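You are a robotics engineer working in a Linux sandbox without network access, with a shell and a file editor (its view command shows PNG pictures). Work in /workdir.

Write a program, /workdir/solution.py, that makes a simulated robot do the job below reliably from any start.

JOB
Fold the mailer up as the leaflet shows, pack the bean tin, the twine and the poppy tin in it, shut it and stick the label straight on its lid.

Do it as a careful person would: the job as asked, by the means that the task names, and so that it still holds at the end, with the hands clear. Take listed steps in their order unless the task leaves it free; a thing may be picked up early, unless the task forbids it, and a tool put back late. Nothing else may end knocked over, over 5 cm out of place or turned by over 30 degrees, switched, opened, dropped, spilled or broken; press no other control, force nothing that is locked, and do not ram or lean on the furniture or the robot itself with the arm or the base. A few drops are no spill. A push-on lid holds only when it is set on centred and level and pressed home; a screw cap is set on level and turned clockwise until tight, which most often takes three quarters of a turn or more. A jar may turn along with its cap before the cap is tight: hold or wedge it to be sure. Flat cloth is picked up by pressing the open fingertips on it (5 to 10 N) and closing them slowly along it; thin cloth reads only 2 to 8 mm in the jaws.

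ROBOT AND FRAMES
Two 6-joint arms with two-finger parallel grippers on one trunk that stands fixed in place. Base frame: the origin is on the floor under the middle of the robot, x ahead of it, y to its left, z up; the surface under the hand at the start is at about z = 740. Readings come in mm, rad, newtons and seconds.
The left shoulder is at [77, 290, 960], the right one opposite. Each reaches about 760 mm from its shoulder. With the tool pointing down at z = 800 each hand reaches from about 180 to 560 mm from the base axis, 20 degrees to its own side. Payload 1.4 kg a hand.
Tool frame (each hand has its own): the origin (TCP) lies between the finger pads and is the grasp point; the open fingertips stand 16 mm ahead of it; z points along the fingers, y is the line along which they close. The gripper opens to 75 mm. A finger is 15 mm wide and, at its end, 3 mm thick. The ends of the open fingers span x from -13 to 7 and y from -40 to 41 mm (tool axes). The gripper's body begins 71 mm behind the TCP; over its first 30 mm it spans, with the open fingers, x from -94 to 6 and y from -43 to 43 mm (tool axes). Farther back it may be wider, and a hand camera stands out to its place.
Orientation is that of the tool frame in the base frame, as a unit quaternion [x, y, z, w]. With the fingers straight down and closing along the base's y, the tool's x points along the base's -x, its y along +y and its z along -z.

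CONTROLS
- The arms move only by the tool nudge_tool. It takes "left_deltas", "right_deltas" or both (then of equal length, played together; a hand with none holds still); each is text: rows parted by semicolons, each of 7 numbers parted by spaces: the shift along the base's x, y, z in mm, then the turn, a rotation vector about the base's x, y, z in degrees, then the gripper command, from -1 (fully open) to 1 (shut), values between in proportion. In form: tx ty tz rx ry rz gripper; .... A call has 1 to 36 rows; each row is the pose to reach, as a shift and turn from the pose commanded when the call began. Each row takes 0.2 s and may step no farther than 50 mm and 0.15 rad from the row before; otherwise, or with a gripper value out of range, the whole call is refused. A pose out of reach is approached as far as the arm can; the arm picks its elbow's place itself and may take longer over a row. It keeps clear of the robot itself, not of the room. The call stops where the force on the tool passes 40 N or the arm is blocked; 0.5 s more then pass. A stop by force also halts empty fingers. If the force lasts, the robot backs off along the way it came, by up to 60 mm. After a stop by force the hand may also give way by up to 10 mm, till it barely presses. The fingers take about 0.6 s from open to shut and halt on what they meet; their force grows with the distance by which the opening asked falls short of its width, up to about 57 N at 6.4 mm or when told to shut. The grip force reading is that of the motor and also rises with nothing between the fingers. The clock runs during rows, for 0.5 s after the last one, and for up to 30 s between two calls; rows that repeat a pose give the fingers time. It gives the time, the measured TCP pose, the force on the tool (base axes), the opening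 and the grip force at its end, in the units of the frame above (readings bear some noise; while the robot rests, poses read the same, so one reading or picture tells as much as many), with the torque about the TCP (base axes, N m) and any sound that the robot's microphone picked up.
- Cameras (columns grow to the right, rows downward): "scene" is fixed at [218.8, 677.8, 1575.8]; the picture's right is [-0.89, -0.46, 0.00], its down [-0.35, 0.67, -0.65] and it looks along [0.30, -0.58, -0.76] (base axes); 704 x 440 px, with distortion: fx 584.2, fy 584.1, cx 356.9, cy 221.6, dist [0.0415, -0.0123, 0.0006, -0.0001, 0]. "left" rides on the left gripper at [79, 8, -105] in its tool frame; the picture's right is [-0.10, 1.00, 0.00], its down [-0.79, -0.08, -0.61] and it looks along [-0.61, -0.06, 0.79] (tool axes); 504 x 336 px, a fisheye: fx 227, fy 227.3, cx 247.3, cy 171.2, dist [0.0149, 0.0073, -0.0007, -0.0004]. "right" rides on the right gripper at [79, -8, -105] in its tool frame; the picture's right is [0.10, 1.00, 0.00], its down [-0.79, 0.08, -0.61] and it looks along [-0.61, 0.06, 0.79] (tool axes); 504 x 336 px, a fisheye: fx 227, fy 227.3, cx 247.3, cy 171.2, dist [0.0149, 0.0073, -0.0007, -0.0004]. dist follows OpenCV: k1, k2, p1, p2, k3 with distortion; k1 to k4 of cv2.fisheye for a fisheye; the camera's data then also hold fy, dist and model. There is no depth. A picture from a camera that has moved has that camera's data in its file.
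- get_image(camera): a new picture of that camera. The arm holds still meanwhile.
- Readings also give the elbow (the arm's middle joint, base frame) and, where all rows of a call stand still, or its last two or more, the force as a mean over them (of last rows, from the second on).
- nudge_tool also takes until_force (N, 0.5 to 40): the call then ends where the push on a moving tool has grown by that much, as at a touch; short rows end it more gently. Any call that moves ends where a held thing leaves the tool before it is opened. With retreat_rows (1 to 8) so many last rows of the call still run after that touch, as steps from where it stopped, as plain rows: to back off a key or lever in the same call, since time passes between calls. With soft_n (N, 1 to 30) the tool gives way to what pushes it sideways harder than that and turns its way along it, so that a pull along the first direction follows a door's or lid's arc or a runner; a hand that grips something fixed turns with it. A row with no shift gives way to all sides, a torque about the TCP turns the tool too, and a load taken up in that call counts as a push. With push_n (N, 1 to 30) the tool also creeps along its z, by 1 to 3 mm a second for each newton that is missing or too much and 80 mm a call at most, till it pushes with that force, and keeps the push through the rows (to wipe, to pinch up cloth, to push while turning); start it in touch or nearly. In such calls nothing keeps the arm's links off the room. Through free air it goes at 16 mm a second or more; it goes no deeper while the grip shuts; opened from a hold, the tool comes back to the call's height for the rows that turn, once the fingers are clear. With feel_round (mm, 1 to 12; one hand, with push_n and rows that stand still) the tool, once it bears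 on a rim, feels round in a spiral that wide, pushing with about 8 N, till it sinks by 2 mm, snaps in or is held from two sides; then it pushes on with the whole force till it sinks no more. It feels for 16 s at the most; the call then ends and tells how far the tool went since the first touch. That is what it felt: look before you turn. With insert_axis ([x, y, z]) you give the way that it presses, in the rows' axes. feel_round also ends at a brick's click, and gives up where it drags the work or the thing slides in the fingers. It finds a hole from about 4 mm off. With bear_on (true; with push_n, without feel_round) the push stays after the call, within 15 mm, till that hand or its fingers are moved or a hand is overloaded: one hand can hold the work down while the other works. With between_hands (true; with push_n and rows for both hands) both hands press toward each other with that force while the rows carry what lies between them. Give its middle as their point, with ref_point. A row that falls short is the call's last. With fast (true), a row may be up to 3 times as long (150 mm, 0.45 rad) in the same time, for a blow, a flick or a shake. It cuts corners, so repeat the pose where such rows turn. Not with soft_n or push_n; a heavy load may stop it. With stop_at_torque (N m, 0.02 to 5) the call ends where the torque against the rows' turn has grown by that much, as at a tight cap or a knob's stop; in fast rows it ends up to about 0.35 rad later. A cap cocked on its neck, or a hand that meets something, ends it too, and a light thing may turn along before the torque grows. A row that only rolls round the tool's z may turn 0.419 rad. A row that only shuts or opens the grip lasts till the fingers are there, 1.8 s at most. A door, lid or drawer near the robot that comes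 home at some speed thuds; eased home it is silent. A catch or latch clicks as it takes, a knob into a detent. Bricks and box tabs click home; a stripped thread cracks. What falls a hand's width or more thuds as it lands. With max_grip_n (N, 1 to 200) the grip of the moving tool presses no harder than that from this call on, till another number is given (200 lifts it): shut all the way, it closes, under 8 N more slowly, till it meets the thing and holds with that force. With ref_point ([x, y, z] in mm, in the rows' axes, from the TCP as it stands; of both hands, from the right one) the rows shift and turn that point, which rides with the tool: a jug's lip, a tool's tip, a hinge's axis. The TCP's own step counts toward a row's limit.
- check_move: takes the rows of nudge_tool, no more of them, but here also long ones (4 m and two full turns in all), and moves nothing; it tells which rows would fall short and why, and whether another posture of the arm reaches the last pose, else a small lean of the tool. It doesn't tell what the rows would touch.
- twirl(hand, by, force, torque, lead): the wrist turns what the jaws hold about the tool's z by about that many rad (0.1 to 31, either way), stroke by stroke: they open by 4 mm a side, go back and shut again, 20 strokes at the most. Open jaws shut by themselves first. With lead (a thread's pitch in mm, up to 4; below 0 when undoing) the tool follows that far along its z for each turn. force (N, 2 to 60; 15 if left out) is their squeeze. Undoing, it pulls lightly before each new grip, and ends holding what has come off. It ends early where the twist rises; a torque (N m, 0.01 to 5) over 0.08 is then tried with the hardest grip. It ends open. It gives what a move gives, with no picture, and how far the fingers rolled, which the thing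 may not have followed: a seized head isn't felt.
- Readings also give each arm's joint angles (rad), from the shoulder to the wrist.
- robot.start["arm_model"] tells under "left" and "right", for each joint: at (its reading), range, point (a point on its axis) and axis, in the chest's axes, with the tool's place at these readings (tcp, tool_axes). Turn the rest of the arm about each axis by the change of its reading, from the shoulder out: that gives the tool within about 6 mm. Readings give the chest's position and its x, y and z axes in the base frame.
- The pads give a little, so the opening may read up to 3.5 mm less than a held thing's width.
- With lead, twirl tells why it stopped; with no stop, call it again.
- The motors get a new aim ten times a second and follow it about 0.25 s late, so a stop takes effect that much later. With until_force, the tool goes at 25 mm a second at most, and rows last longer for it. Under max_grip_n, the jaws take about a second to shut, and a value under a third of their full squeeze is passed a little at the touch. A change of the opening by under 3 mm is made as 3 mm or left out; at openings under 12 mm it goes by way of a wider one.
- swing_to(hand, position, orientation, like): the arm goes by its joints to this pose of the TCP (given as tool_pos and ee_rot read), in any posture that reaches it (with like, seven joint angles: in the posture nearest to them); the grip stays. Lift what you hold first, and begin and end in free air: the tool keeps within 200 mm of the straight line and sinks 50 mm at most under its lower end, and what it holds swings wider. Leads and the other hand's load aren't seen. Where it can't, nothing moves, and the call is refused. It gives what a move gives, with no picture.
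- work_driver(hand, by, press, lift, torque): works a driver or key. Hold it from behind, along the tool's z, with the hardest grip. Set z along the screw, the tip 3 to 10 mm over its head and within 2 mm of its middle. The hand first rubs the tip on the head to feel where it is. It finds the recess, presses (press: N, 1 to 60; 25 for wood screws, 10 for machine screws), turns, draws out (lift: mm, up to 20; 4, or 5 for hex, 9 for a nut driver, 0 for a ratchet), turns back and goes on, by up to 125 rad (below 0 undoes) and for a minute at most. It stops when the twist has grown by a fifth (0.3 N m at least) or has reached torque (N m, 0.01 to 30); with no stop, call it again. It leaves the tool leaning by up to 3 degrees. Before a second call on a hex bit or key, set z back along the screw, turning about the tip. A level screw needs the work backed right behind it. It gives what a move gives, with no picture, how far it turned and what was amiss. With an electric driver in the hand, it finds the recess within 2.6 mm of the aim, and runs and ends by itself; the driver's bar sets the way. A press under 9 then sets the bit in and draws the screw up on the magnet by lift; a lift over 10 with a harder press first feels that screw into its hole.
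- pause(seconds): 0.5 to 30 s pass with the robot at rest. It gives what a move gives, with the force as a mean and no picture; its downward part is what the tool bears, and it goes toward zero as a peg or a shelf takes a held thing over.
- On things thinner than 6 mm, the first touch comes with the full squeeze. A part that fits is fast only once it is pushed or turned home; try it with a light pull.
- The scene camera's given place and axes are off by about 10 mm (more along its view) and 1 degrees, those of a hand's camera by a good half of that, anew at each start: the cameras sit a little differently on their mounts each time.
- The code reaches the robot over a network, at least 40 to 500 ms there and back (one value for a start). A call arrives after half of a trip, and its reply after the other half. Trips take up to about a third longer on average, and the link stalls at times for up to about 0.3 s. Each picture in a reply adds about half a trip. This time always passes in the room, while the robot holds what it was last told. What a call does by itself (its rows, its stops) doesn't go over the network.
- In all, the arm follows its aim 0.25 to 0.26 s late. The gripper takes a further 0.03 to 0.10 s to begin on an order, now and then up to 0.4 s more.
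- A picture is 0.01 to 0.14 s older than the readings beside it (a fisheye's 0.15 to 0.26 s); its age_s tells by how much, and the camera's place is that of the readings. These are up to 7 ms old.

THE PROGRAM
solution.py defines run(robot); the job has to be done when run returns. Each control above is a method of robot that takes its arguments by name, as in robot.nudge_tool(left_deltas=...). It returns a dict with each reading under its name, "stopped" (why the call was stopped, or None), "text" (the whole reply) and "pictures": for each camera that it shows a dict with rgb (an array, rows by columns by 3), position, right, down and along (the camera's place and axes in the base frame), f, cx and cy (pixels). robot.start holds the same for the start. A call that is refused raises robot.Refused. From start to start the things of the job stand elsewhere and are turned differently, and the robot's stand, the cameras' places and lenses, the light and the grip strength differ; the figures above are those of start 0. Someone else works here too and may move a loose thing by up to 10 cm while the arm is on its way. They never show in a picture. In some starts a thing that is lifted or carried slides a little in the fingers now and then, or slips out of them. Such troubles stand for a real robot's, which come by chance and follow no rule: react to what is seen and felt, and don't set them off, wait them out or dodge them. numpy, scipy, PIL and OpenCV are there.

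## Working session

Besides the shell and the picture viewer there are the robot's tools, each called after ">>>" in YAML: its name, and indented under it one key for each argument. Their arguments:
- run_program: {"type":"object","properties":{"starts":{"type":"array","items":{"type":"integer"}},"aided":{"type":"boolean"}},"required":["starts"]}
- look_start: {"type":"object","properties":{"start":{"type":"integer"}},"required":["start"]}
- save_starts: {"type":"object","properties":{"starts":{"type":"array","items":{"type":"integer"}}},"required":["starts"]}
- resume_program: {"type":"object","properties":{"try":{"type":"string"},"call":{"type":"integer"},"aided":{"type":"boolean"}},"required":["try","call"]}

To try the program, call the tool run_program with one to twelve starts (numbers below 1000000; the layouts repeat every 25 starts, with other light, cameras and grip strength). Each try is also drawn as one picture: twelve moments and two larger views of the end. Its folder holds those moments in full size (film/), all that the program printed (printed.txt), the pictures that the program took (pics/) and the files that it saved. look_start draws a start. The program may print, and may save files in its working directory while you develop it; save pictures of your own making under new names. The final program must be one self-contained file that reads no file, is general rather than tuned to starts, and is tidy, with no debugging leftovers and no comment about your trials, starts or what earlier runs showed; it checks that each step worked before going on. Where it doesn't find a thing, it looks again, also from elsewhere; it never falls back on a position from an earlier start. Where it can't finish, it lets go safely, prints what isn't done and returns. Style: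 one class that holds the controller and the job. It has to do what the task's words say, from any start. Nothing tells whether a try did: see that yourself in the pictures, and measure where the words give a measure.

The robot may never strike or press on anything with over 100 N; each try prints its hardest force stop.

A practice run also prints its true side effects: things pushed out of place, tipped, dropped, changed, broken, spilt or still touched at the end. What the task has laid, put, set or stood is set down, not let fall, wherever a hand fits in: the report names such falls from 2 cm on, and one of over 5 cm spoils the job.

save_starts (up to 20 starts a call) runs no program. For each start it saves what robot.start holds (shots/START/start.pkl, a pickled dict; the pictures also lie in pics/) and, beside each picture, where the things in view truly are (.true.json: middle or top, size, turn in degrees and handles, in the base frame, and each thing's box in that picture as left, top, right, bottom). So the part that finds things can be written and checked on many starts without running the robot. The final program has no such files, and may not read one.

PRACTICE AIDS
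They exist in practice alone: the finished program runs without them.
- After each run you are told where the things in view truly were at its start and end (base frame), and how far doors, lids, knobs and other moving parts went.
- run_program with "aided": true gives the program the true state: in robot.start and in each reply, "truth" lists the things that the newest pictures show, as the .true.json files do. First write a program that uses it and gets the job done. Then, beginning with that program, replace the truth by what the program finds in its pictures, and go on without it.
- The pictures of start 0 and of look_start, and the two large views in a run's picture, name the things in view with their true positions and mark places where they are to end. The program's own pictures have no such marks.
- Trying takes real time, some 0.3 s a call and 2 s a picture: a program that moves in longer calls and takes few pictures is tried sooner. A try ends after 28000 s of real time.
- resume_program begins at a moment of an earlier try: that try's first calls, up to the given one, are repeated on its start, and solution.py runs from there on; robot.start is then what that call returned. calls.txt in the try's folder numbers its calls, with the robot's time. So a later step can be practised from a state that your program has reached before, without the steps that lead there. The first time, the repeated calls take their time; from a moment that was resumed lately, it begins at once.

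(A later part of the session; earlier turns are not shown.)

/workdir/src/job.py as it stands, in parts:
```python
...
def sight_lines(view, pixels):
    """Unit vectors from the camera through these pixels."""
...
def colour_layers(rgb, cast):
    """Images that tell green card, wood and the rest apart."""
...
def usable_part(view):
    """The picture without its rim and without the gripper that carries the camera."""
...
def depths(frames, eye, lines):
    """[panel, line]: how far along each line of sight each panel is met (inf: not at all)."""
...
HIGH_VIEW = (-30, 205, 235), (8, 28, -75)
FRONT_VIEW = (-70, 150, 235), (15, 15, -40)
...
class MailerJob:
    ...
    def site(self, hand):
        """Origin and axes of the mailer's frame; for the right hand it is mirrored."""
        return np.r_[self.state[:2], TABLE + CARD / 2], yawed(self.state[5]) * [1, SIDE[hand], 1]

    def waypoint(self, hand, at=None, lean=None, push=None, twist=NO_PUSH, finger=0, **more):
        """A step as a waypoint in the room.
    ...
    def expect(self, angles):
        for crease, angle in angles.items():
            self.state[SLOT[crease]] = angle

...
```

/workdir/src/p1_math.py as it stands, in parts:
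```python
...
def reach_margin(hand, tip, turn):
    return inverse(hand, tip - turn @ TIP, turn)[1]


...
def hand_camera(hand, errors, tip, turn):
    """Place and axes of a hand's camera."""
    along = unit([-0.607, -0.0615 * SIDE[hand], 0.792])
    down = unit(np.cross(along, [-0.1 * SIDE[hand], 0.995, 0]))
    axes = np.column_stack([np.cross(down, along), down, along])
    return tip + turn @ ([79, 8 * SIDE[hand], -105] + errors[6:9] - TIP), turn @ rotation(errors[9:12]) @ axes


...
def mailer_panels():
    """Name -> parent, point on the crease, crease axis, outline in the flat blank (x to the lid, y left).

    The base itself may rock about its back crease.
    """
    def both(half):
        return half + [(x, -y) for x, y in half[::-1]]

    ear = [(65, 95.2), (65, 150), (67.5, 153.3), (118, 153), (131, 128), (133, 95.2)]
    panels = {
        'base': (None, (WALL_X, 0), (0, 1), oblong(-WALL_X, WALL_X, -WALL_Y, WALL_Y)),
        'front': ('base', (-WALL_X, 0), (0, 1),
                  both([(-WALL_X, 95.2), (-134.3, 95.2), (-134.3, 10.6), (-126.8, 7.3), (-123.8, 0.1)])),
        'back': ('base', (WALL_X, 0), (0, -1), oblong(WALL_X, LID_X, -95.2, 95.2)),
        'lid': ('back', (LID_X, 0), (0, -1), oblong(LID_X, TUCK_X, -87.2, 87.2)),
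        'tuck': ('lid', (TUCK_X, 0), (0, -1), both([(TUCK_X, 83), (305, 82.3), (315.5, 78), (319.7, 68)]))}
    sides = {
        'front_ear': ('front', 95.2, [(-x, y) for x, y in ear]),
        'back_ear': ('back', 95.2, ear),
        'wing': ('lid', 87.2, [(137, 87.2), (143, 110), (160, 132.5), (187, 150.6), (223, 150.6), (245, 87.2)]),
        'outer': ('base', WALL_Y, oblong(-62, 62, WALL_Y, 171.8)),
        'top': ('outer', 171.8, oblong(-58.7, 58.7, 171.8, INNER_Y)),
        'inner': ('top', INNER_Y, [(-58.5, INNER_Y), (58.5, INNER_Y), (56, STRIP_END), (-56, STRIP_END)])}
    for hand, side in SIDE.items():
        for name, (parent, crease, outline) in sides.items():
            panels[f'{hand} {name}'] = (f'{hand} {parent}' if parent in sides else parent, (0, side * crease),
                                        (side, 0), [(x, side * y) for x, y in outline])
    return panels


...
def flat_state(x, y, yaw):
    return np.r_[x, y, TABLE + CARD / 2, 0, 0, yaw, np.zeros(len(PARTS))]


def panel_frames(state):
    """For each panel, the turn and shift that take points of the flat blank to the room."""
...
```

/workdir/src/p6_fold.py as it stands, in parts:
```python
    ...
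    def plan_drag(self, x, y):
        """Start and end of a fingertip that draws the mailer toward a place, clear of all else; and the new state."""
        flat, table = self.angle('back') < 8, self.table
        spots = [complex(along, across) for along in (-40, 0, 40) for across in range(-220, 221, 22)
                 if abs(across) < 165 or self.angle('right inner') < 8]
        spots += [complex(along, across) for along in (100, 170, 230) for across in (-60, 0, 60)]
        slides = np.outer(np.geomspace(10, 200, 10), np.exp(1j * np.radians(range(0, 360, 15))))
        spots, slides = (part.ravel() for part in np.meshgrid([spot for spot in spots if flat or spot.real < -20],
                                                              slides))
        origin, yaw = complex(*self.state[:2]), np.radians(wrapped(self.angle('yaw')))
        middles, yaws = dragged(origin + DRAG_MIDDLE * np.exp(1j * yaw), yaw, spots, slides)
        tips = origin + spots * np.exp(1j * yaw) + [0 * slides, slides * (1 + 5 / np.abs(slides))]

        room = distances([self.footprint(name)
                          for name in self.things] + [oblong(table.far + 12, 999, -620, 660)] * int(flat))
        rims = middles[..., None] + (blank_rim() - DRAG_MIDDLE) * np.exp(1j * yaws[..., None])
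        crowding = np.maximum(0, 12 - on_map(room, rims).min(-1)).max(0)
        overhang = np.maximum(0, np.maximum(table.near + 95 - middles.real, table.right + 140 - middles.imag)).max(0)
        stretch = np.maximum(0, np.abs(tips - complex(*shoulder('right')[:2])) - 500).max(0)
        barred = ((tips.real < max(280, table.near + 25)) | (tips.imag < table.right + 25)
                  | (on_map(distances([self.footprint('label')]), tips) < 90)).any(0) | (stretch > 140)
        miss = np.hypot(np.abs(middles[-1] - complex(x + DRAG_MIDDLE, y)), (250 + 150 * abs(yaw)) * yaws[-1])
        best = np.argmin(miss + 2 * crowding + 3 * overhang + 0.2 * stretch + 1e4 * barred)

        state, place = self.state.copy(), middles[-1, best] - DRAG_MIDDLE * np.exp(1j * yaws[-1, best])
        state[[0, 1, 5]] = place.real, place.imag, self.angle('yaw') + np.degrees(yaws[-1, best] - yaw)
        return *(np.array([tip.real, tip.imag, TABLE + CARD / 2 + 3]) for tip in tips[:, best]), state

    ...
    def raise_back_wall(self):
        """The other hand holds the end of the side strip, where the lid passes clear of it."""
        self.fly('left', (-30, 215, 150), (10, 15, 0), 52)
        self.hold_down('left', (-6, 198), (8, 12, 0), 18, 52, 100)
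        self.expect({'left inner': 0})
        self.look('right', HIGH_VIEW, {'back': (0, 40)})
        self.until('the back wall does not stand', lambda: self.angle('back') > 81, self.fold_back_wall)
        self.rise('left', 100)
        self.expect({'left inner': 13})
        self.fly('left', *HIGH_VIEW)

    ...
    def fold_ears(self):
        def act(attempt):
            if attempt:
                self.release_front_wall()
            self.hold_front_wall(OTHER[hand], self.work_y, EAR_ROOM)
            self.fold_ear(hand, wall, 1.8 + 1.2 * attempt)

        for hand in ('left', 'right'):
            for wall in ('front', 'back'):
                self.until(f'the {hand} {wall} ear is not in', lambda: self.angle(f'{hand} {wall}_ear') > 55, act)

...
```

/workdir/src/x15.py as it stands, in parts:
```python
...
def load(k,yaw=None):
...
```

View /tmp/a.png

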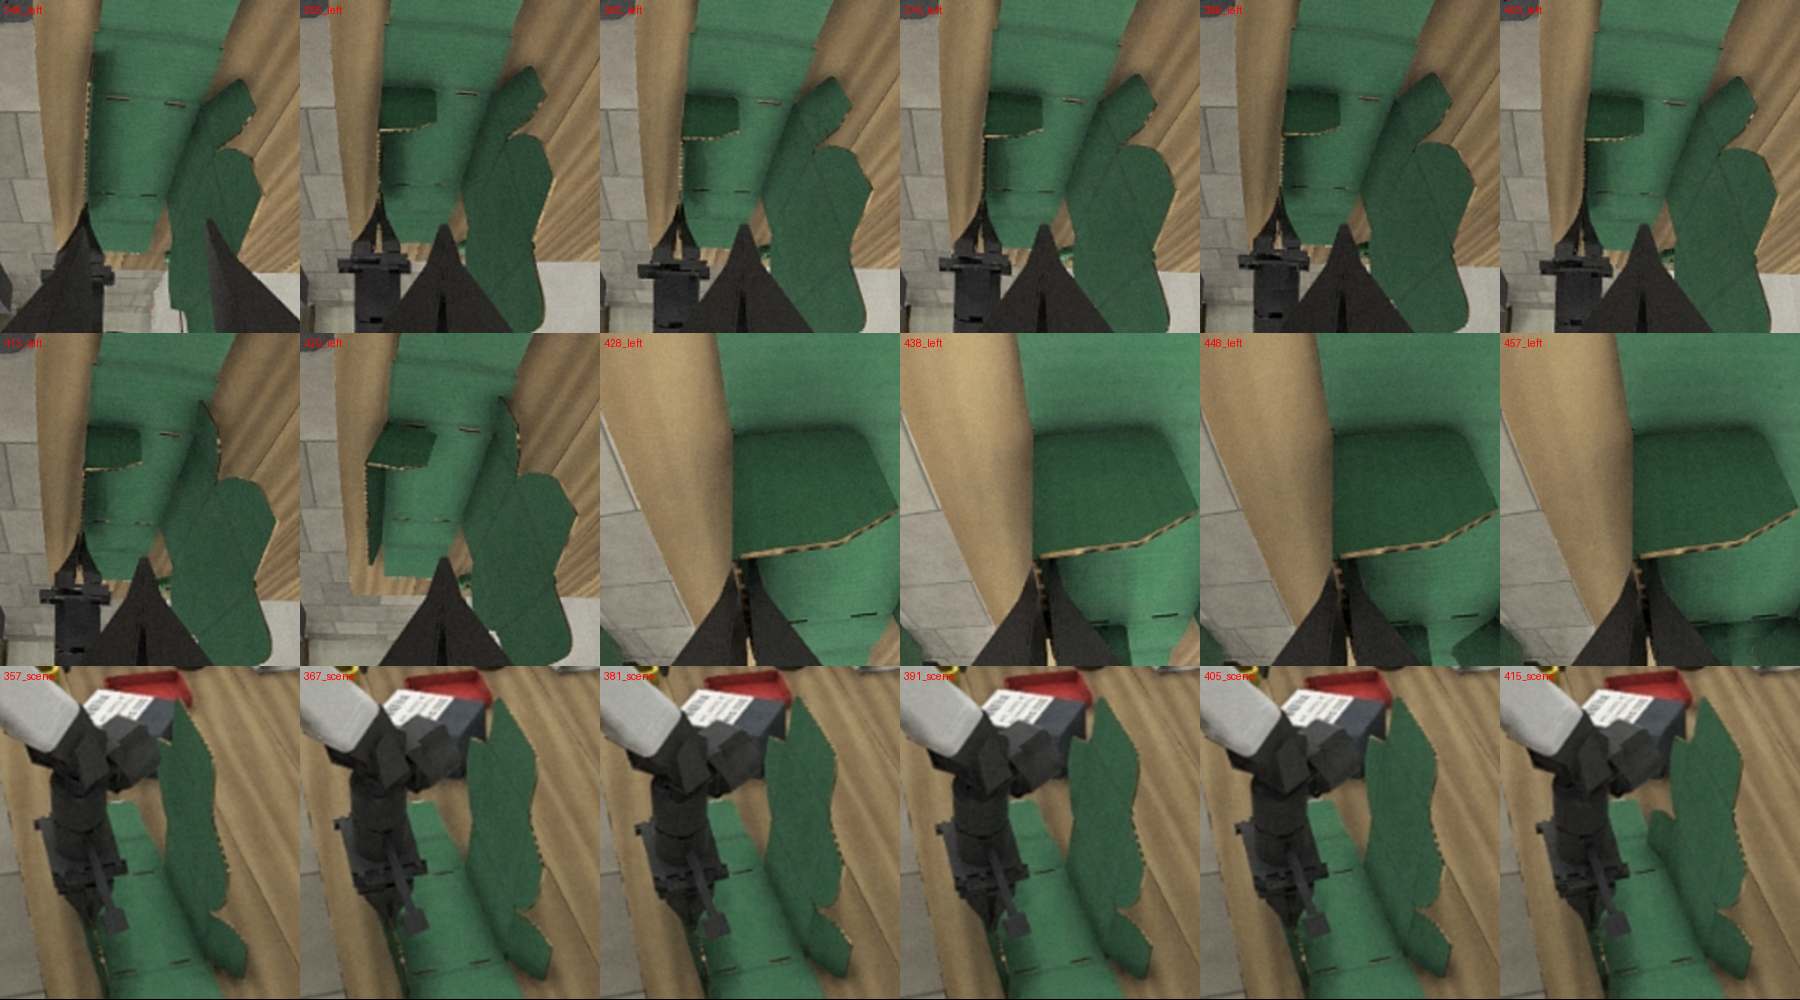

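```bash
cd /workdir; for d in runs/09[4-9]_* runs/10[0-8]_*; do [ -f $d/dbg.txt ] || continue; s=$(grep -E "LOOK . [0-9]+ [0-9.]+ [LR]be=" $d/dbg.txt | sed -E 's/^[0-9]+ LOOK . [0-9]+ [0-9.]+ //; s/ \| off:/ off/; s/\|.*//' | tr '\n' ';'); [ -n "$s" ] && echo "$(basename $d) $s" | cut -c1-230; done
```

```text
094_start0 Lbe=98 back=76 off Lbe+5 x-2 y+2 ;Rbe=96 back=59 off Lbe+14 Rbe+4 x-2 ;
094_start1 Lbe=93 back=70 off Rinner-7 x-3 y+3 ;Rbe=94 back=59 off Lbe+9 Rbe+5 x-2 ;
094_start10 Lbe=95 back=63 off front+3 Rinner-10 Lbe+8 y+4 ;Rbe=92 back=59 off Lbe+9 Rbe+6 ;
094_start4 Lbe=95 back=74 off front+3 Lbe+3 y+2 ;Rbe=93 back=59 off Lbe+10 Rfe-7 Rbe+4 ;
094_start5 Lbe=101 back=77 off Lbe+10 x-2 ;Rbe=96 back=60 off Lbe+13 Rbe+4 ;
094_start6 Lbe=98 back=72 off front+3 Lfe-8 Lbe+6 ;Rbe=96 back=59 off Lbe+9 Rfe-6 Rbe+5 ;
094_start9 Lbe=98 back=76 off Rinner-9 Lbe+3 x-2 ;Rbe=93 back=59 off Rbe+3 x-2 ;
096_start27 Lbe=88 back=77 off Rinner-6 Lfe-10 Lbe-3 y+3 ;Rbe=90 back=61 off Lfe-7 Rbe+3 x-2 ;
096_start28 Lbe=90 back=75 off Lbe-3 y+2 ;Rbe=94 back=59 off Lbe+9 Rbe+4 ;
096_start30 Lbe=101 back=75 off Lbe+6 y+2 ;Rbe=92 back=59 off Lbe+13 Rbe+5 ;
096_start32 Lbe=86 back=75 off y+3 Lbe-7 ;Rbe=93 back=60 off Rbe+6 y-2 ;
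096_start33 Lbe=98 back=76 off Rinner-9 Lbe+6 y+3 ;Rbe=88 back=60 off Lbe+11 Rbe+5 x+2 ;
096_start36 Lbe=91 back=74 off Lfe-7 x-2 y+3 ;Rbe=96 back=61 off Lfe-7 Lbe+9 Rbe+6 x-3 ;
099_start1001 Lbe=88 back=76 off Rinner-7 Lbe-7 y+3 ;Rbe=92 back=60 off Rbe+5 ;
099_start1008 Lbe=98 back=77 off Rinner-7 x-1 ;Rbe=92 back=60 off Lbe+8 Rbe+3 x-2 ;
099_start29 Lbe=94 back=75 off  ;Rbe=94 back=62 off Lbe+8 Rfe-6 Rbe+7 ;
099_start35 Lbe=97 back=67 off front+3 Lbe+6 ;Rbe=92 back=59 off front+3 Lbe+11 Rbe+6 ;
099_start57 Lbe=95 back=65 off front+3 Lbe+6 x-2 ;Rbe=94 back=59 off Lfe-6 Lbe+10 Rfe-7 Rbe+3 y-2 ;
099_start59 Lbe=99 back=78 off  ;Rbe=92 back=62 off Lbe+6 Rbe+3 x-1 y-2 ;
099_start60 Lbe=95 back=63 off front+3 Lbe+8 x-2 ;Rbe=92 back=58 off Lbe+10 Rbe+4 x-1 ;
103_start12 Lbe=92 back=80 off Lfe-8 Lbe-3 x-3 ;Rbe=96 back=64 off Lfe-6 Rbe+4 x-2 y+2 ;
103_start13 Lbe=96 back=67 off Lbe+4 x+2 ;Rbe=96 back=59 off Lbe+10 Rbe+5 y-2 ;
103_start14 Lbe=-22 back=91 off Lfe-7 Lwing-15 ;Lbe=-1 back=89 off Lfe-7 ;Lbe=90 back=89 off Lfe-7 ;Lbe=100 back=78 off  ;Rbe=92 back=62 off Lbe+8 Rbe+4 x-2 ;
103_start15 Lbe=100 back=79 off front+4 Rinner-7 Lbe+7 x-3 ;Rbe=92 back=62 off Lbe+14 Rfe-7 Rbe+5 ;
103_start16 Lbe=92 back=72 off Lfe-8 y+2 ;Rbe=96 back=60 off Lbe+8 Rbe+4 ;
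103_start17 Lbe=94 back=78 off y+3 Lbe+5 ;Rbe=93 back=60 off Lbe+11 Rbe+5 ;
103_start57 Lbe=97 back=77 off x-3 ;Rbe=94 back=65 off Lbe+13 Rfe-8 Rbe+5 x-2 ;
103_start60 Lbe=104 back=78 off  ;Rbe=91 back=61 off Lbe+11 Rbe+4 ;
108_start10 Lbe=97 back=73 off Rinner-9 y+3 ;Rbe=93 back=61 off Lbe+8 Rbe+6 ;
108_start14 Lbe=96 back=80 off Lfe-7 y+1 ;Rbe=93 back=63 off Lbe+11 Rfe-7 Rbe+3 ;
108_start15 Lbe=107 back=79 off  ;Rbe=92 back=64 off  ;
108_start3 Lbe=94 back=75 off Rinner-8 x-2 y+2 ;Rbe=95 back=61 off Lbe+11 Rbe+4 x-2 ;
108_start37 Lbe=90 back=80 off Rinner-7 Lbe-3 x-4 y+2 ;Rbe=94 back=64 off Lbe+8 Rbe+6 x-2 ;
108_start39 Lbe=91 back=77 off y+5 ;Rbe=94 back=61 off Lbe+6 Linner-6 Rbe+7 ;
108_start40 Lbe=99 back=73 off  ;Rbe=95 back=66 off  ;
108_start6 Lbe=101 back=79 off x-2 y+2 ;Rbe=98 back=61 off Lbe+10 Rfe-8 Rbe+5 x-2 ;
```

```bash
cd /workdir; grep -n -E "fold_ear|MARK|Lbe|Rbe" runs/108_start39/dbg.txt | sed -n '1,60p' | cut -c1-170; sed -n '/^def reaching/,/^def /p;/^HAND_CORNERS/,+3p;/^def leaning/,/^def /p' src/p1_math.py; cat src/x20.py; cat src/x15.py
```

```text
22:MARK prepare call 167 real 270
50:MARK break_creases call 302 real 523
58:MARK raise_front_wall call 321 real 567
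63:333 fold_back_wall r [ 5. 65. 34.] err [ 1.  3. 24.] op 0 F [ 1.  6. 29.] Linner=4 Rbe=-25 back=149 lid=2
64:334 fold_back_wall r [ 1. 65. 27.] err [-3.  3. 17.] op 0 F [ 4.  4. 24.] Rbe=-49 back=155 lid=0 front=67
65:335 fold_back_wall r [122. 171. 259.] err [ 2.  1. -1.] op 0 Lbe=-26 front=64 back=88
66:339 LOOK r 427 0.94 back=88 lid=-2 | off: Lbe+8 y-3 | 
68:341 raise_back_wall l [-30. 209. 241.] err [0. 4. 6.] op 52 Rbe=-26
69:MARK raise_back_wall call 341 real 627
71:349 LOOK l 625 0.86 front=90 | off: Rbe+6 y+1 | 
74:360 fold_ear l [-38.  60.  29.] err [ 4. -3.  3.] op 0 Lfe=157
75:361 fold_ear l [-22. 192. 178.] err [ 8. -8.  8.] op 0 Lfe=88 x=386
77:367 fold_ear l [111. 192.  57.] err [ 4.  7. -1.] op 0 
78:370 fold_ear l [60. 63. 27.] err [ 2.  2. -2.] op 0 Lbe=171
79:371 fold_ear l [-19. 194. 182.] err [11. -6. 12.] op 0 
80:375 LOOK l 534 0.83 Lbe=91 back=77 | off: y+5 | 
82:378 look r [-29. 211. 233.] err [ 1.  6. -2.] op 55 Lbe=95
88:397 fold_ear r [-85. 200.  66.] err [0. 1. 1.] op 0 front=89
89:400 fold_ear r [-40.  64.  30.] err [2. 0. 3.] op 0 Rfe=158 Rbe=-22 x=384
90:401 fold_ear r [-25. 199. 176.] err [ 5. -1.  6.] op 0 Rfe=90
92:408 fold_ear r [105. 116.   4.] err [-0. -2. -2.] op 0 Rbe=-20
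93:410 fold_ear r [59. 60. 29.] err [-1. -1. -0.] op 0 Rbe=156 back=58
94:411 fold_ear r [-24. 199. 177.] err [ 6. -1.  7.] op 0 back=61
95:412 look r [-29. 205. 237.] err [ 1. -0.  2.] op 0 Rbe=86
96:415 LOOK r 479 0.86 Rbe=94 back=61 | off: Lbe+6 Linner-6 Rbe+7 | 
97:MARK fold_ears call 415 real 974
99:419 raise_strip r [-12.  50. 124.] err [ 0. -3. -2.] op 0 Rinner=42 Rtop=9 Router=90 Rbe=91
101:421 look r [-28. 205. 241.] err [2. 0. 6.] op 0 Rbe=86
102:424 LOOK r 477 0.77 Router=40 Rinner=31 back=60 | off: Lbe+6 Linner-7 Rinner+8 Rbe+10 y-2 | 
105:432 LOOK r 406 0.75 back=87 lid=1 | off: Lbe+7 Linner-8 y-3 | 
107:437 roll_strip r [-15. 109.  68.] err [-6. -1. -0.] op 60 Rtop=4 Router=90 Rinner=27 Rbe=90
125:MARK roll_right_wall call 455 real 1187
146:503 roll_strip l [-9. 88. 47.] err [ 1. -2.  8.] op 48 Linner=40 Lbe=90
160:MARK roll_left_wall call 524 real 1461
174:MARK pack call 586 real 1592
192:MARK fold_wings call 644 real 1813
216:MARK shut call 684 real 1935
236:MARK stick_label call 722 real 2080
241:MARK press_label call 747 real 2135
def leaning(lean):
    """Tool axes for (ahead, inward, roll) of a left hand that points down; a matrix stays as it is."""
    if np.ndim(lean) == 2:
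        return lean
    ahead, inward, roll = lean
    return about((-inward, -ahead, 0), 1) @ yawed(roll) @ np.diag([-1., 1, -1])


# ---------------------------------------------------------------- arms

JOINT_LOW = np.array([-2.583, -1.536, 0.035, -1.536, 0.035, -2.059])
JOINT_HIGH = np.array([3.019, 2.059, 3.054, 1.536, 3.107, 2.059])
JOINT_MIDDLE = np.array([0, 0.5, 1.5, 1, 1.57, 0])
STIFFNESS = np.array([80, 80, 80, 10, 10, 10.])             # N m / rad
FRICTION_LAG = np.array([9, 29, 20, 18, 17, 18]) * 1e-3     # by which a moving joint trails
FRICTION_BIAS = np.array([0, -4, -2, 0, 0, 0]) * 1e-3
LINK_MASSES = np.array([1.47, 0.98, 0.47, 0.40, 0.7])
UPPER_ARM, FOREARM, WRIST_LINK = 264., np.array([245, 0, 60.]), 74.
FLANGE_TO_TOOL = np.array([[0, 0, 1.], [0, 1, 0], [-1, 0, 0]])
WRIST_TO_TCP = np.array([44, 0, 166.4])
TIP = np.array([-3, 0, 16.])                                # between the fingertips, in tool axes
FULL_GAP = 75.
HAND_CORNERS = np.array([(x, y, z) for xs, half, zs in (((-10, 4), 41, (16,)), ((-94, 7), 60, (-62, -72)),
HAND_CORNERS = np.array([(x, y, z) for xs, half, zs in (((-10, 4), 41, (16,)), ((-94, 7), 60, (-62, -72)),
                                                        ((-94, 6), 43, (-101,)), ((71, 101), 21, (-99, -127)))
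                                                        ((-94, 6), 43, (-101,)), ((71, 101), 21, (-99, -127)))
                         for x in xs for y in (-half, half) for z in zs], float)
                         for x in xs for y in (-half, half) for z in zs], float)
TRUNK_FRONT, TRUNK_TOP = 176, 872
TRUNK_FRONT, TRUNK_TOP = 176, 872

# An arm's errors: joint offsets, camera place and turn, sag, backlash by motion and by load,
# place and turn of the arm's foot, joint scales. These are their likely sizes.
ERROR_SIZES = np.r_[[.03] * 6, [4] * 3, [.01] * 3, [.005] * 3, .02, .05, .05, [.01] * 12,
                    [5] * 3, [.012] * 3, [.01] * 6]


def shoulder(hand):
def reaching(hand, tips, roll=0):
    """The least pitch, and the tool axes, with which the fingertips reach all these places."""
    for pitch in range(10, 72, 4):
        turn = yawed(heading(tips[0] - shoulder(hand))) @ leaning((pitch, 0, roll))
        if min(reach_margin(hand, tip, turn) for tip in tips) > 0.1:
            break
    return pitch, turn


def within_reach(hand, tip, turn):
src=open('/workdir/src/x15.py').read(); exec(src[:src.index("if __name__")])
def folded(j,x,y,yaw=0):
    j.state=flat_state(x,y,yaw); j.locked={}
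    j.expect({'front':89,'back':91,**{f'{h} {k}':v for h in HANDS for k,v in ROLLED.items()}})
j=load(2); j.things['twine'].place[:2]=526,-262; j.things['poppy tin'].place[:2]=524,-335; j.things['bean tin'].place[:2]=398,-65
for st in ((365,-43,11),(375,-50,0),(385,-60,0)):
    folded(j,*st); g=j.grasp('twine',[15]); print(st,g is not None and heading(g[:,2]))
for k in range(25):
    j=load(k); j.prepare(); out=[]
    y=j.lane(ROLL_ROOM,j.hold_x,j.work_y)
    for yy in (j.work_y-6,min(y,j.work_y)-10):
        folded(j,j.hold_x-10,max(yy,-70))
        for n in GOODS:
            g=j.grasp(n,[PACKING[n][0]]); out.append('%s%s'%(n[0],'NONE'+str(j.things[n].place[:2].round())+str(j.way_nearer(n)) if g is None else round(heading(g[:,2]))))
    print(k,*out)
exec(open('/workdir/src/off.py').read())
import sys
rng=np.random.default_rng(0)
TB={0:(260,-392,774),1:(252,-490,770),2:(172,-392,686),3:(204,-384,678),4:(252,-400,766),5:(204,-400,714),6:(268,-400,778),7:(316,-448,826),8:(220,-396,738),9:(200,-488,718),10:(328,-392,838),11:(208,-364,722),12:(212,-500,718),13:(252,-500,758),14:(212,-452,722),15:(312,-484,794),16:(208,-452,718),17:(212,-348,722),18:(316,-350,826),19:(210,-400,720),20:(210,-450,720),21:(260,-400,770),22:(210,-450,720),23:(172,-500,682),24:(260,-450,770)}
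class J(MailerJob):
    def calibrate(s,*a): pass
    def survey_table(s,*a): pass
    def spread_arms(s): pass
    def find(s,n): pass
    def park(s,h): pass
    def rise(s,*a): pass
    def look(s,*a): pass
    def fly(s,*a): pass
    def pick(s,name,p):
        s.cur=name
        for k in range(7):
            if s.grasp(name,p) is not None: return
            goal,ok=s.way_nearer(name); a=s.things[name].place; s.log.append('%s %s>%s%s'%(name[0],a[:2].round(),goal[:2],'' if ok else ' BARRED %.0f'%min(on_map(s.distance_map(name),np.array(np.linspace(a,goal,20)[4:]@[1,1j,0])))))
            s.things[name].place=goal+unit(a-goal)*8
        raise RuntimeError('cannot pick '+name+str(s.log))
    def set_aside(s,outlines):
        goal=next(s.free_places(s.cur,outlines,lambda points: np.linalg.norm(points-ASIDE,axis=-1))); s.things[s.cur]=Record(place=goal,yaw=0); s.moved+=1; return True
    def bring(s,x,y):
        room=distances([s.footprint(n) for n in s.things]); s.worst=99; s.n=0; s.minx=999; s.path=[s.state.copy()]
        while not s.near(x,y,(9,16,3.5)) and s.n<20:
            a,b,st=s.plan_drag(x,y); s.n+=1; yaw=np.radians(s.state[5]); o=complex(*s.state[:2]); sp=(complex(*a[:2])-o)*np.exp(-1j*yaw); sl=complex(*(b-a)[:2]); sl*=(1-5/abs(sl))*rng.uniform(.85,1.15)*np.exp(1j*rng.normal(0,.08))
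            M,Y=dragged(o+50*np.exp(1j*yaw),yaw,np.array([sp]),np.array([sl])); Y=yaw+(Y-yaw)*rng.uniform(.75,1.25)
            s.worst=min(s.worst,on_map(room,M+(blank_rim()-50)*np.exp(1j*Y)).min()); s.minx=min(s.minx,M.real.min()-s.table.near)
            p=M[-1,0]-50*np.exp(1j*Y[-1,0]); s.state=flat_state(p.real,p.imag,np.degrees(Y[-1,0])); s.path.append(s.state.copy())
def load(k,yaw=None):
    T={}
    for f in glob.glob(f'/workdir/shots/{k}/pics/*.true.json'):
        j=json.load(open(f)); T.update({t['name']:t for t in (j if isinstance(j,list) else j.get('things',j.get('truth')))})
    j=J(Fake(pickle.load(open(f'/workdir/shots/{k}/start.pkl','rb')))); j.table=Record(**dict(zip(('near','right','far'),TB[k]))); j.moved=0; j.log=[]
    j.state=flat_state(*T['mailer']['centre'][:2],wrapped(T['mailer']['yaw']+90))
    if yaw is not None:
        c=j.state[:3]+90*level(j.state[5]); j.state=flat_state(*(c-90*level(yaw))[:2],yaw)
    j.things={n:Record(place=np.r_[T[n]['centre'][:2],740.],yaw=T[n]['yaw']+(90 if n=='label' else 0)) for n in (*GOODS,'label')}
    return j
def case(k,yaw=None):
    j=load(k,yaw); s0=j.state[[0,1,5]].round(); t=time.time()
    try: j.prepare()
    except RuntimeError as e: print(k,s0,e,[j.things[n].place[:2] for n in GOODS]); return
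    print(k,s0,'work',j.work_x,j.work_y,'lanes',[int(j.lane(r,j.hold_x,j.work_y)) for r in(EAR_ROOM,ROLL_ROOM)],j.lane(WING_ROOM,j.hold_x,-35),'moved',j.moved,'drags',j.n,'room %.0f edge %.0f'%(j.worst,j.minx),'goods',*[j.things[n].place[:2].round() for n in GOODS],'%.0fs'%(time.time()-t),*j.log)
    return j
if __name__=='__main__':
    for k in range(25): case(k)
```

```bash
cd /workdir; awk '/MARK raise_back_wall/{p=1} /MARK fold_ears/{p=0} p' runs/103_start14/dbg.txt | cut -c1-170 | head -70; for d in runs/10[38]_*; do awk '/MARK raise_back_wall/{p=1} /MARK fold_ears/{p=0} p' $d/dbg.txt | grep -E "fold_ear l \[ ?(9|1)[0-9]+\. " | cut -c1-120 | sed "s/^/$(basename $d) /"; done
```

```text
MARK raise_back_wall call 303 real 557
306 hold_front_wall r [-60.  49.  53.] err [ 2. -6.  5.] op 3 front=88 back=85 x=394 y=-44
311 LOOK l 585 0.86 front=91 | off: front+3 | 
316 fold_ear l [-38.  67.  25.] err [ 3.  4. -1.] op 0 Lfe=157
317 fold_ear l [-23. 191. 178.] err [ 7. -9.  8.] op 0 Lfe=90
321 LOOK l 546 0.87 Lfe=83 front=91 | off: front+3 Lfe-7 | 
   >> 324 ['stopped in row 11 (left hand): the force on the tool passed its limit at 40 N (the readings are from after the stop); the commanded pose is now the measured o
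327 fold_ear l [89. 63. 63.] err [34.  3. 34.] op 0 Lbe=-21 back=99 Lwing=40 lid=-2
328 fold_ear l [-22. 194. 179.] err [ 8. -6.  9.] op 0 Lwing=20 back=89 x=386 y=-40 yaw=7
333 LOOK l 416 0.81 Lbe=-22 back=91 | off: Lfe-7 Lwing-15 | 
334 release_front_wall r [-62.  54.  52.] err [-4. -1. -1.] op 55 front=68
340 LOOK r 561 0.91 front=69 | off:  | 
343 hold_front_wall r [-55.  49.  54.] err [ 7. -6.  6.] op 3 front=87 back=86 x=395 y=-36
348 LOOK l 541 0.89 front=91 | off: front+3 Lfe-6 y-1 | 
349 carry r [-78.  63.  53.] err [-0. -0. -0.] op 3 back=83 x=388 y=-58 yaw=0
354 LOOK l 517 0.85  | off: front+3 Lfe-7 | 
   >> 357 ['stopped in row 11 (left hand): the force on the tool passed its limit at 40 N (the readings are from after the stop); the commanded pose is now the measured o
360 fold_ear l [85. 67. 58.] err [29.  6. 29.] op 0 front=89 Lbe=-3 back=100 Lwing=31 x=383 y=-55 yaw=3
361 fold_ear l [-31. 200. 177.] err [-1. -0.  7.] op 0 Lwing=20 back=89 x=380
366 LOOK l 400 0.84 Lbe=-1 back=89 | off: Lfe-7 | 
367 release_front_wall r [-60.  53.  52.] err [-2.  1. -1.] op 55 front=68
370 look r [-31. 205. 236.] err [-1. -0.  1.] op 55 Lbe=-1 Ltop=1
373 LOOK r 509 0.90 front=69 | off:  | 
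376 hold_front_wall r [-61.  52.  49.] err [ 1. -3.  1.] op 3 front=88 back=85 x=382 y=-51 yaw=5
381 LOOK l 453 0.87 front=91 | off: front+3 Lfe-6 | 
382 carry r [-58.  53.  48.] err [ 1. -2. -0.] op 3 x=391 y=-57 yaw=0
387 LOOK l 454 0.85  | off: front+3 Lfe-7 | 
390 fold_ear l [124. 150.  45.] err [27. 22. 33.] op 0 
392 fold_ear l [91. 75. 42.] err [35. 14. 13.] op 0 Lbe=32 Lwing=28 back=94 lid=0 x=382 y=-70
393 fold_ear l [-22. 198. 178.] err [ 8. -2.  8.] op 0 front=90 Lwing=20 back=90 x=375 y=-66 yaw=3
397 LOOK l 328 0.72 Lbe=90 back=89 | off: Lfe-7 | 
SETBACK RuntimeError: the left back ear is not in ['carry_out', 'fold_ears', 'until']
400 withdraw r [-56.  51.  46.] err [-6.  6. -3.] op 40 front=75 x=379
401 rise r [-43.  42. 202.] err [ 7. -2.  4.] op 40 front=68 back=83 Rbe=-24 x=384
403 look r [-30. 207. 237.] err [0. 2. 2.] op 40 Lbe=4
406 LOOK r 516 0.86 front=69 back=83 | off: Lbe+46 | 
409 hold_front_wall r [-54.  52.  54.] err [ 8. -3.  6.] op 3 front=87 x=392 y=-62 yaw=5
414 LOOK l 453 0.80 front=91 | off: front+3 y-3 | 
415 carry r [-70.  42.  54.] err [ 1. -0. -0.] op 3 x=388 y=-56 yaw=1
420 LOOK l 450 0.76  | off:  | 
422 fold_ear l [ 95. 204.  59.] err [ 1.  2. -1.] op 0 back=81
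423 fold_ear l [120. 151.  48.] err [27. 19. 37.] op 0 
425 fold_ear l [60. 61. 27.] err [ 2.  0. -2.] op 0 Lbe=170 back=78
426 fold_ear l [-26. 196. 177.] err [ 4. -4.  7.] op 0 
430 LOOK l 473 0.89 Lbe=100 back=78 | off:  | 
431 release_front_wall r [-63.  56.  52.] err [ 0. -0. -2.] op 55 front=68
433 look r [-30. 207. 240.] err [0. 2. 5.] op 55 Lbe=96
436 LOOK r 572 0.94 front=69 | off:  | 
439 hold_front_wall l [-63.  52.  49.] err [-0. -3.  1.] op 3 front=88 x=390 y=-59
444 LOOK r 473 0.83 front=90 | off: Lbe+6 x-1 | 
449 fold_ear r [-38.  66.  28.] err [3. 2. 2.] op 0 Rfe=157
450 fold_ear r [-22. 196. 175.] err [ 8. -4.  5.] op 0 Rfe=90
454 LOOK r 458 0.86 Rfe=85 front=89 | off: Lbe+7 Rfe-5 x-2 | 
457 fold_ear r [103. 115.   1.] err [-3. -2. -7.] op 0 Rbe=-21
459 fold_ear r [61. 63. 28.] err [ 2.  3. -1.] op 0 Rbe=159 back=62
460 fold_ear r [-22. 196. 175.] err [ 8. -4.  5.] op 0 
461 look r [-31. 207. 235.] err [-1.  2. -0.] op 0 Rbe=89
464 LOOK r 463 0.87 Rbe=92 back=62 | off: Lbe+8 Rbe+4 x-2 | 
103_start14 390 fold_ear l [124. 150.  45.] err [27. 22. 33.] op 0 
103_start14 392 fold_ear l [91. 75. 42.] err [35. 14. 13.] op 0 Lbe=32 Lwing=28 back=94 lid=0 x=382 y=-70
103_start14 422 fold_ear l [ 95. 204.  59.] err [ 1.  2. -1.] op 0 back=81
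103_start14 423 fold_ear l [120. 151.  48.] err [27. 19. 37.] op 0 
103_start15 361 fold_ear l [111. 184.  56.] err [ 5. -1. -6.] op 0 
103_start15 362 fold_ear l [102. 112.   4.] err [-4. -3. -8.] op 0 Lbe=-23
103_start16 355 fold_ear l [100. 194.  53.] err [-3.  2. -9.] op 0 
103_start17 326 fold_ear l [102. 186.  55.] err [-3. -1. -6.] op 0 
108_start10 355 fold_ear l [107. 189.  54.] err [ 4. -2. -6.] op 0 
108_start14 432 fold_ear l [110. 185.  52.] err [ 3.  2. -6.] op 0 
108_start14 433 fold_ear l [109. 112.  10.] err [ 2. -1.  1.] op 0 Lbe=-29
108_start3 368 fold_ear l [105. 189.  56.] err [-0.  2. -5.] op 0 y=-32
108_start37 362 fold_ear l [109. 110.  14.] err [ 1. -1.  2.] op 0 Lbe=-31
108_start39 367 fold_ear l [111. 192.  57.] err [ 4.  7. -1.] op 0 
108_start6 319 fold_ear l [112. 107.  14.] err [ 5. -4.  3.] op 0 
```

>>> look_start:
  start: 5024

```text
time: 0.0
left_tool_pos: [364.1, 463.2, 953.7]
left_ee_rot: [-0.008, 1.0, 0.009, 0.003]
left_force: [-1.1, 0.3, -0.2]
left_moment: [0.02, -0.01, 0.03]
left_opening: 74.9
left_grip_force: 0.0
left_joint angles: [-0.433, 0.428, 0.0, 1.407, 1.293, 1.587, -0.417]
left_elbow: [177.0, 353.9, 1200.1]
right_tool_pos: [299.7, -257.5, 1016.3]
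right_ee_rot: [-0.003, 1.0, 0.006, 0.002]
right_force: [-0.7, 0.3, -0.2]
right_moment: [0.0, 0.01, 0.0]
right_opening: 74.9
right_grip_force: 0.1
right_joint angles: [0.143, 0.059, 0.0, 1.62, 1.457, 1.56, 0.138]
right_elbow: [95.0, -295.0, 1224.1]
chest position: [-0.0, 0.0, 960.0]
chest axes: [[1.0, 0.0, 0.0], [0.0, 1.0, 0.0], [0.0, 0.0, 1.0]]
pictures: runs/120_start5024/pics/000_scene.png, runs/120_start5024/pics/000_right.png, runs/120_start5024/pics/000_left.png
```

```bash
cd /workdir
cat src/off.py; cat > src/x23.py <<'E'
src=open('/workdir/src/x15.py').read(); exec(src[:src.index("if __name__")])
from PIL import Image
j=load(24)
def mkview(hand,stance):
    n={'left':'413_left','right':'447_right'}[hand]; d='/workdir/runs/119_start5024/pics/'
    cam=json.load(open(d+n+'.json')); rgb=np.array(Image.open(d+n+'.png').convert('RGB'))
    v=Record(camera=hand,lens={k:cam[k] for k in ('model','dist','f','fy','cx','cy')}); vars(v).update(colour_layers(rgb,0)); v.usable=usable_part(v)
    p=j.waypoint(hand,np.array(stance[0],float),stance[1]); v.eye,v.axes=hand_camera(hand,np.zeros(42),p['tip'],p['turn']); v.margin=reach_margin(hand,p['tip'],p['turn']); return v
grid=np.stack(np.meshgrid(np.arange(0,504,4),np.arange(0,336,4)),-1).reshape(-1,2)
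def cover(v): return np.isfinite(depths(panel_frames(j.state),v.eye,sight_lines(v,grid))).any(0)&(v.usable[grid[:,1],grid[:,0]]>0)
for hand,back in (('left',78),('right',60),('left',89)):
  for stance in (HIGH_VIEW,FRONT_VIEW,((-30,200,170),(10,20,40)),((-30,200,170),(10,20,0)),((-30,190,170),(15,20,-30)),((-20,180,150),(20,20,-30)),((-10,170,170),(25,15,-20)),((-40,170,200),(25,20,-40))):
    j.state=flat_state(390,-40,0); j.expect({'front':90,'back':back,'left inner':13,'right inner':18,hand+' front_ear':88}); v=mkview(hand,stance); out=[]
    for wall in ('back','front'):
        j.expect({f'{hand} {wall}_ear':88}); base=cover(v); o=[]
        for a in (-35,-20,0,12,25,40):
            j.expect({f'{hand} {wall}_ear':a}); o.append(int((cover(v)&~base).sum()))
        j.expect({f'{hand} {wall}_ear':88}); out.append(o)
    print(hand,back,stance,'eye',(j.site(hand)[1].T@(v.eye-j.site(hand)[0])).round(),'m %.2f'%v.margin,base.sum(),*out)
E
python3 src/x23.py; sed -n '/^PANELS/,/^PARTS/p' src/p1_math.py; sed -n '/^def panels\|^def blank\|^def mirrored/,/^PANELS/p' src/p1_math.py
```

```text
import pickle,json,glob,time,sys
exec(open('/workdir/src/job.py').read())
np.set_printoptions(precision=1,suppress=True,linewidth=200)
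class Fake:
    Refused=ValueError
    def __init__(s,start): s.start=start
    def get_image(s,camera): return s.start
left 78 ((-30, 205, 235), (8, 28, -75)) eye [-57. 333. 301.] m 0.48 1164 [71, 66, 48, 29, 12, 0] [43, 26, 0, 0, 0, 0]
left 78 ((-70, 150, 235), (15, 15, -40)) eye [-155.  236.  318.] m 0.54 1293 [64, 65, 63, 55, 40, 22] [1, 6, 0, 0, 0, 0]
left 78 ((-30, 200, 170), (10, 20, 40)) eye [-119.  195.  286.] m 0.74 2455 [72, 81, 85, 76, 57, 34] [6, 7, 0, 0, 0, 0]
left 78 ((-30, 200, 170), (10, 20, 0)) eye [-131.  246.  265.] m 0.72 1945 [70, 76, 79, 68, 48, 24] [13, 6, 0, 0, 0, 0]
left 78 ((-30, 190, 170), (15, 20, -30)) eye [-123.  273.  246.] m 0.83 1333 [90, 92, 80, 68, 44, 16] [25, 1, 0, 0, 0, 0]
left 78 ((-20, 180, 150), (20, 20, -30)) eye [-121.  262.  218.] m 0.95 1523 [113, 114, 104, 87, 58, 26] [34, 1, 0, 0, 0, 0]
left 78 ((-10, 170, 170), (25, 15, -20)) eye [-126.  231.  236.] m 0.99 1868 [104, 108, 105, 88, 66, 35] [6, 1, 0, 0, 0, 0]
left 78 ((-40, 170, 200), (25, 20, -40)) eye [-138.  261.  259.] m 0.92 1323 [87, 90, 82, 68, 49, 24] [13, 4, 0, 0, 0, 0]
right 60 ((-30, 205, 235), (8, 28, -75)) eye [-57. 333. 301.] m 0.35 1288 [79, 78, 64, 51, 29, 6] [45, 27, 0, 0, 0, 0]
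right 60 ((-70, 150, 235), (15, 15, -40)) eye [-155.  236.  318.] m 0.50 1309 [69, 75, 75, 70, 54, 37] [1, 8, 0, 0, 0, 0]
right 60 ((-30, 200, 170), (10, 20, 40)) eye [-119.  195.  286.] m 0.65 1287 [56, 62, 69, 68, 61, 49] [6, 7, 0, 0, 0, 0]
right 60 ((-30, 200, 170), (10, 20, 0)) eye [-131.  246.  265.] m 0.63 1180 [70, 74, 77, 70, 60, 43] [14, 4, 0, 0, 0, 0]
right 60 ((-30, 190, 170), (15, 20, -30)) eye [-123.  273.  246.] m 0.75 1164 [97, 102, 95, 83, 63, 37] [27, 0, 0, 0, 0, 0]
right 60 ((-20, 180, 150), (20, 20, -30)) eye [-121.  262.  218.] m 0.89 1296 [113, 118, 112, 99, 76, 42] [29, 0, 0, 0, 0, 0]
right 60 ((-10, 170, 170), (25, 15, -20)) eye [-126.  231.  236.] m 0.92 1299 [109, 119, 115, 108, 85, 55] [4, 1, 0, 0, 0, 0]
right 60 ((-40, 170, 200), (25, 20, -40)) eye [-138.  261.  259.] m 0.85 1337 [94, 97, 93, 83, 66, 39] [14, 5, 0, 0, 0, 0]
left 89 ((-30, 205, 235), (8, 28, -75)) eye [-57. 333. 301.] m 0.48 962 [60, 53, 33, 13, 1, 0] [43, 26, 0, 0, 0, 0]
left 89 ((-70, 150, 235), (15, 15, -40)) eye [-155.  236.  318.] m 0.54 1214 [58, 59, 53, 41, 28, 14] [1, 6, 0, 0, 0, 0]
left 89 ((-30, 200, 170), (10, 20, 40)) eye [-119.  195.  286.] m 0.74 2388 [65, 70, 71, 55, 38, 18] [6, 7, 0, 0, 0, 0]
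left 89 ((-30, 200, 170), (10, 20, 0)) eye [-131.  246.  265.] m 0.72 1966 [67, 72, 69, 53, 32, 15] [13, 6, 0, 0, 0, 0]
left 89 ((-30, 190, 170), (15, 20, -30)) eye [-123.  273.  246.] m 0.83 1376 [88, 86, 74, 53, 31, 8] [25, 1, 0, 0, 0, 0]
left 89 ((-20, 180, 150), (20, 20, -30)) eye [-121.  262.  218.] m 0.95 1571 [101, 104, 92, 68, 40, 12] [34, 1, 0, 0, 0, 0]
left 89 ((-10, 170, 170), (25, 15, -20)) eye [-126.  231.  236.] m 0.99 1966 [101, 100, 93, 75, 51, 23] [6, 1, 0, 0, 0, 0]
left 89 ((-40, 170, 200), (25, 20, -40)) eye [-138.  261.  259.] m 0.92 1286 [82, 81, 72, 55, 34, 11] [13, 4, 0, 0, 0, 0]
PANELS = mailer_panels()
PARTS = list(PANELS)
```

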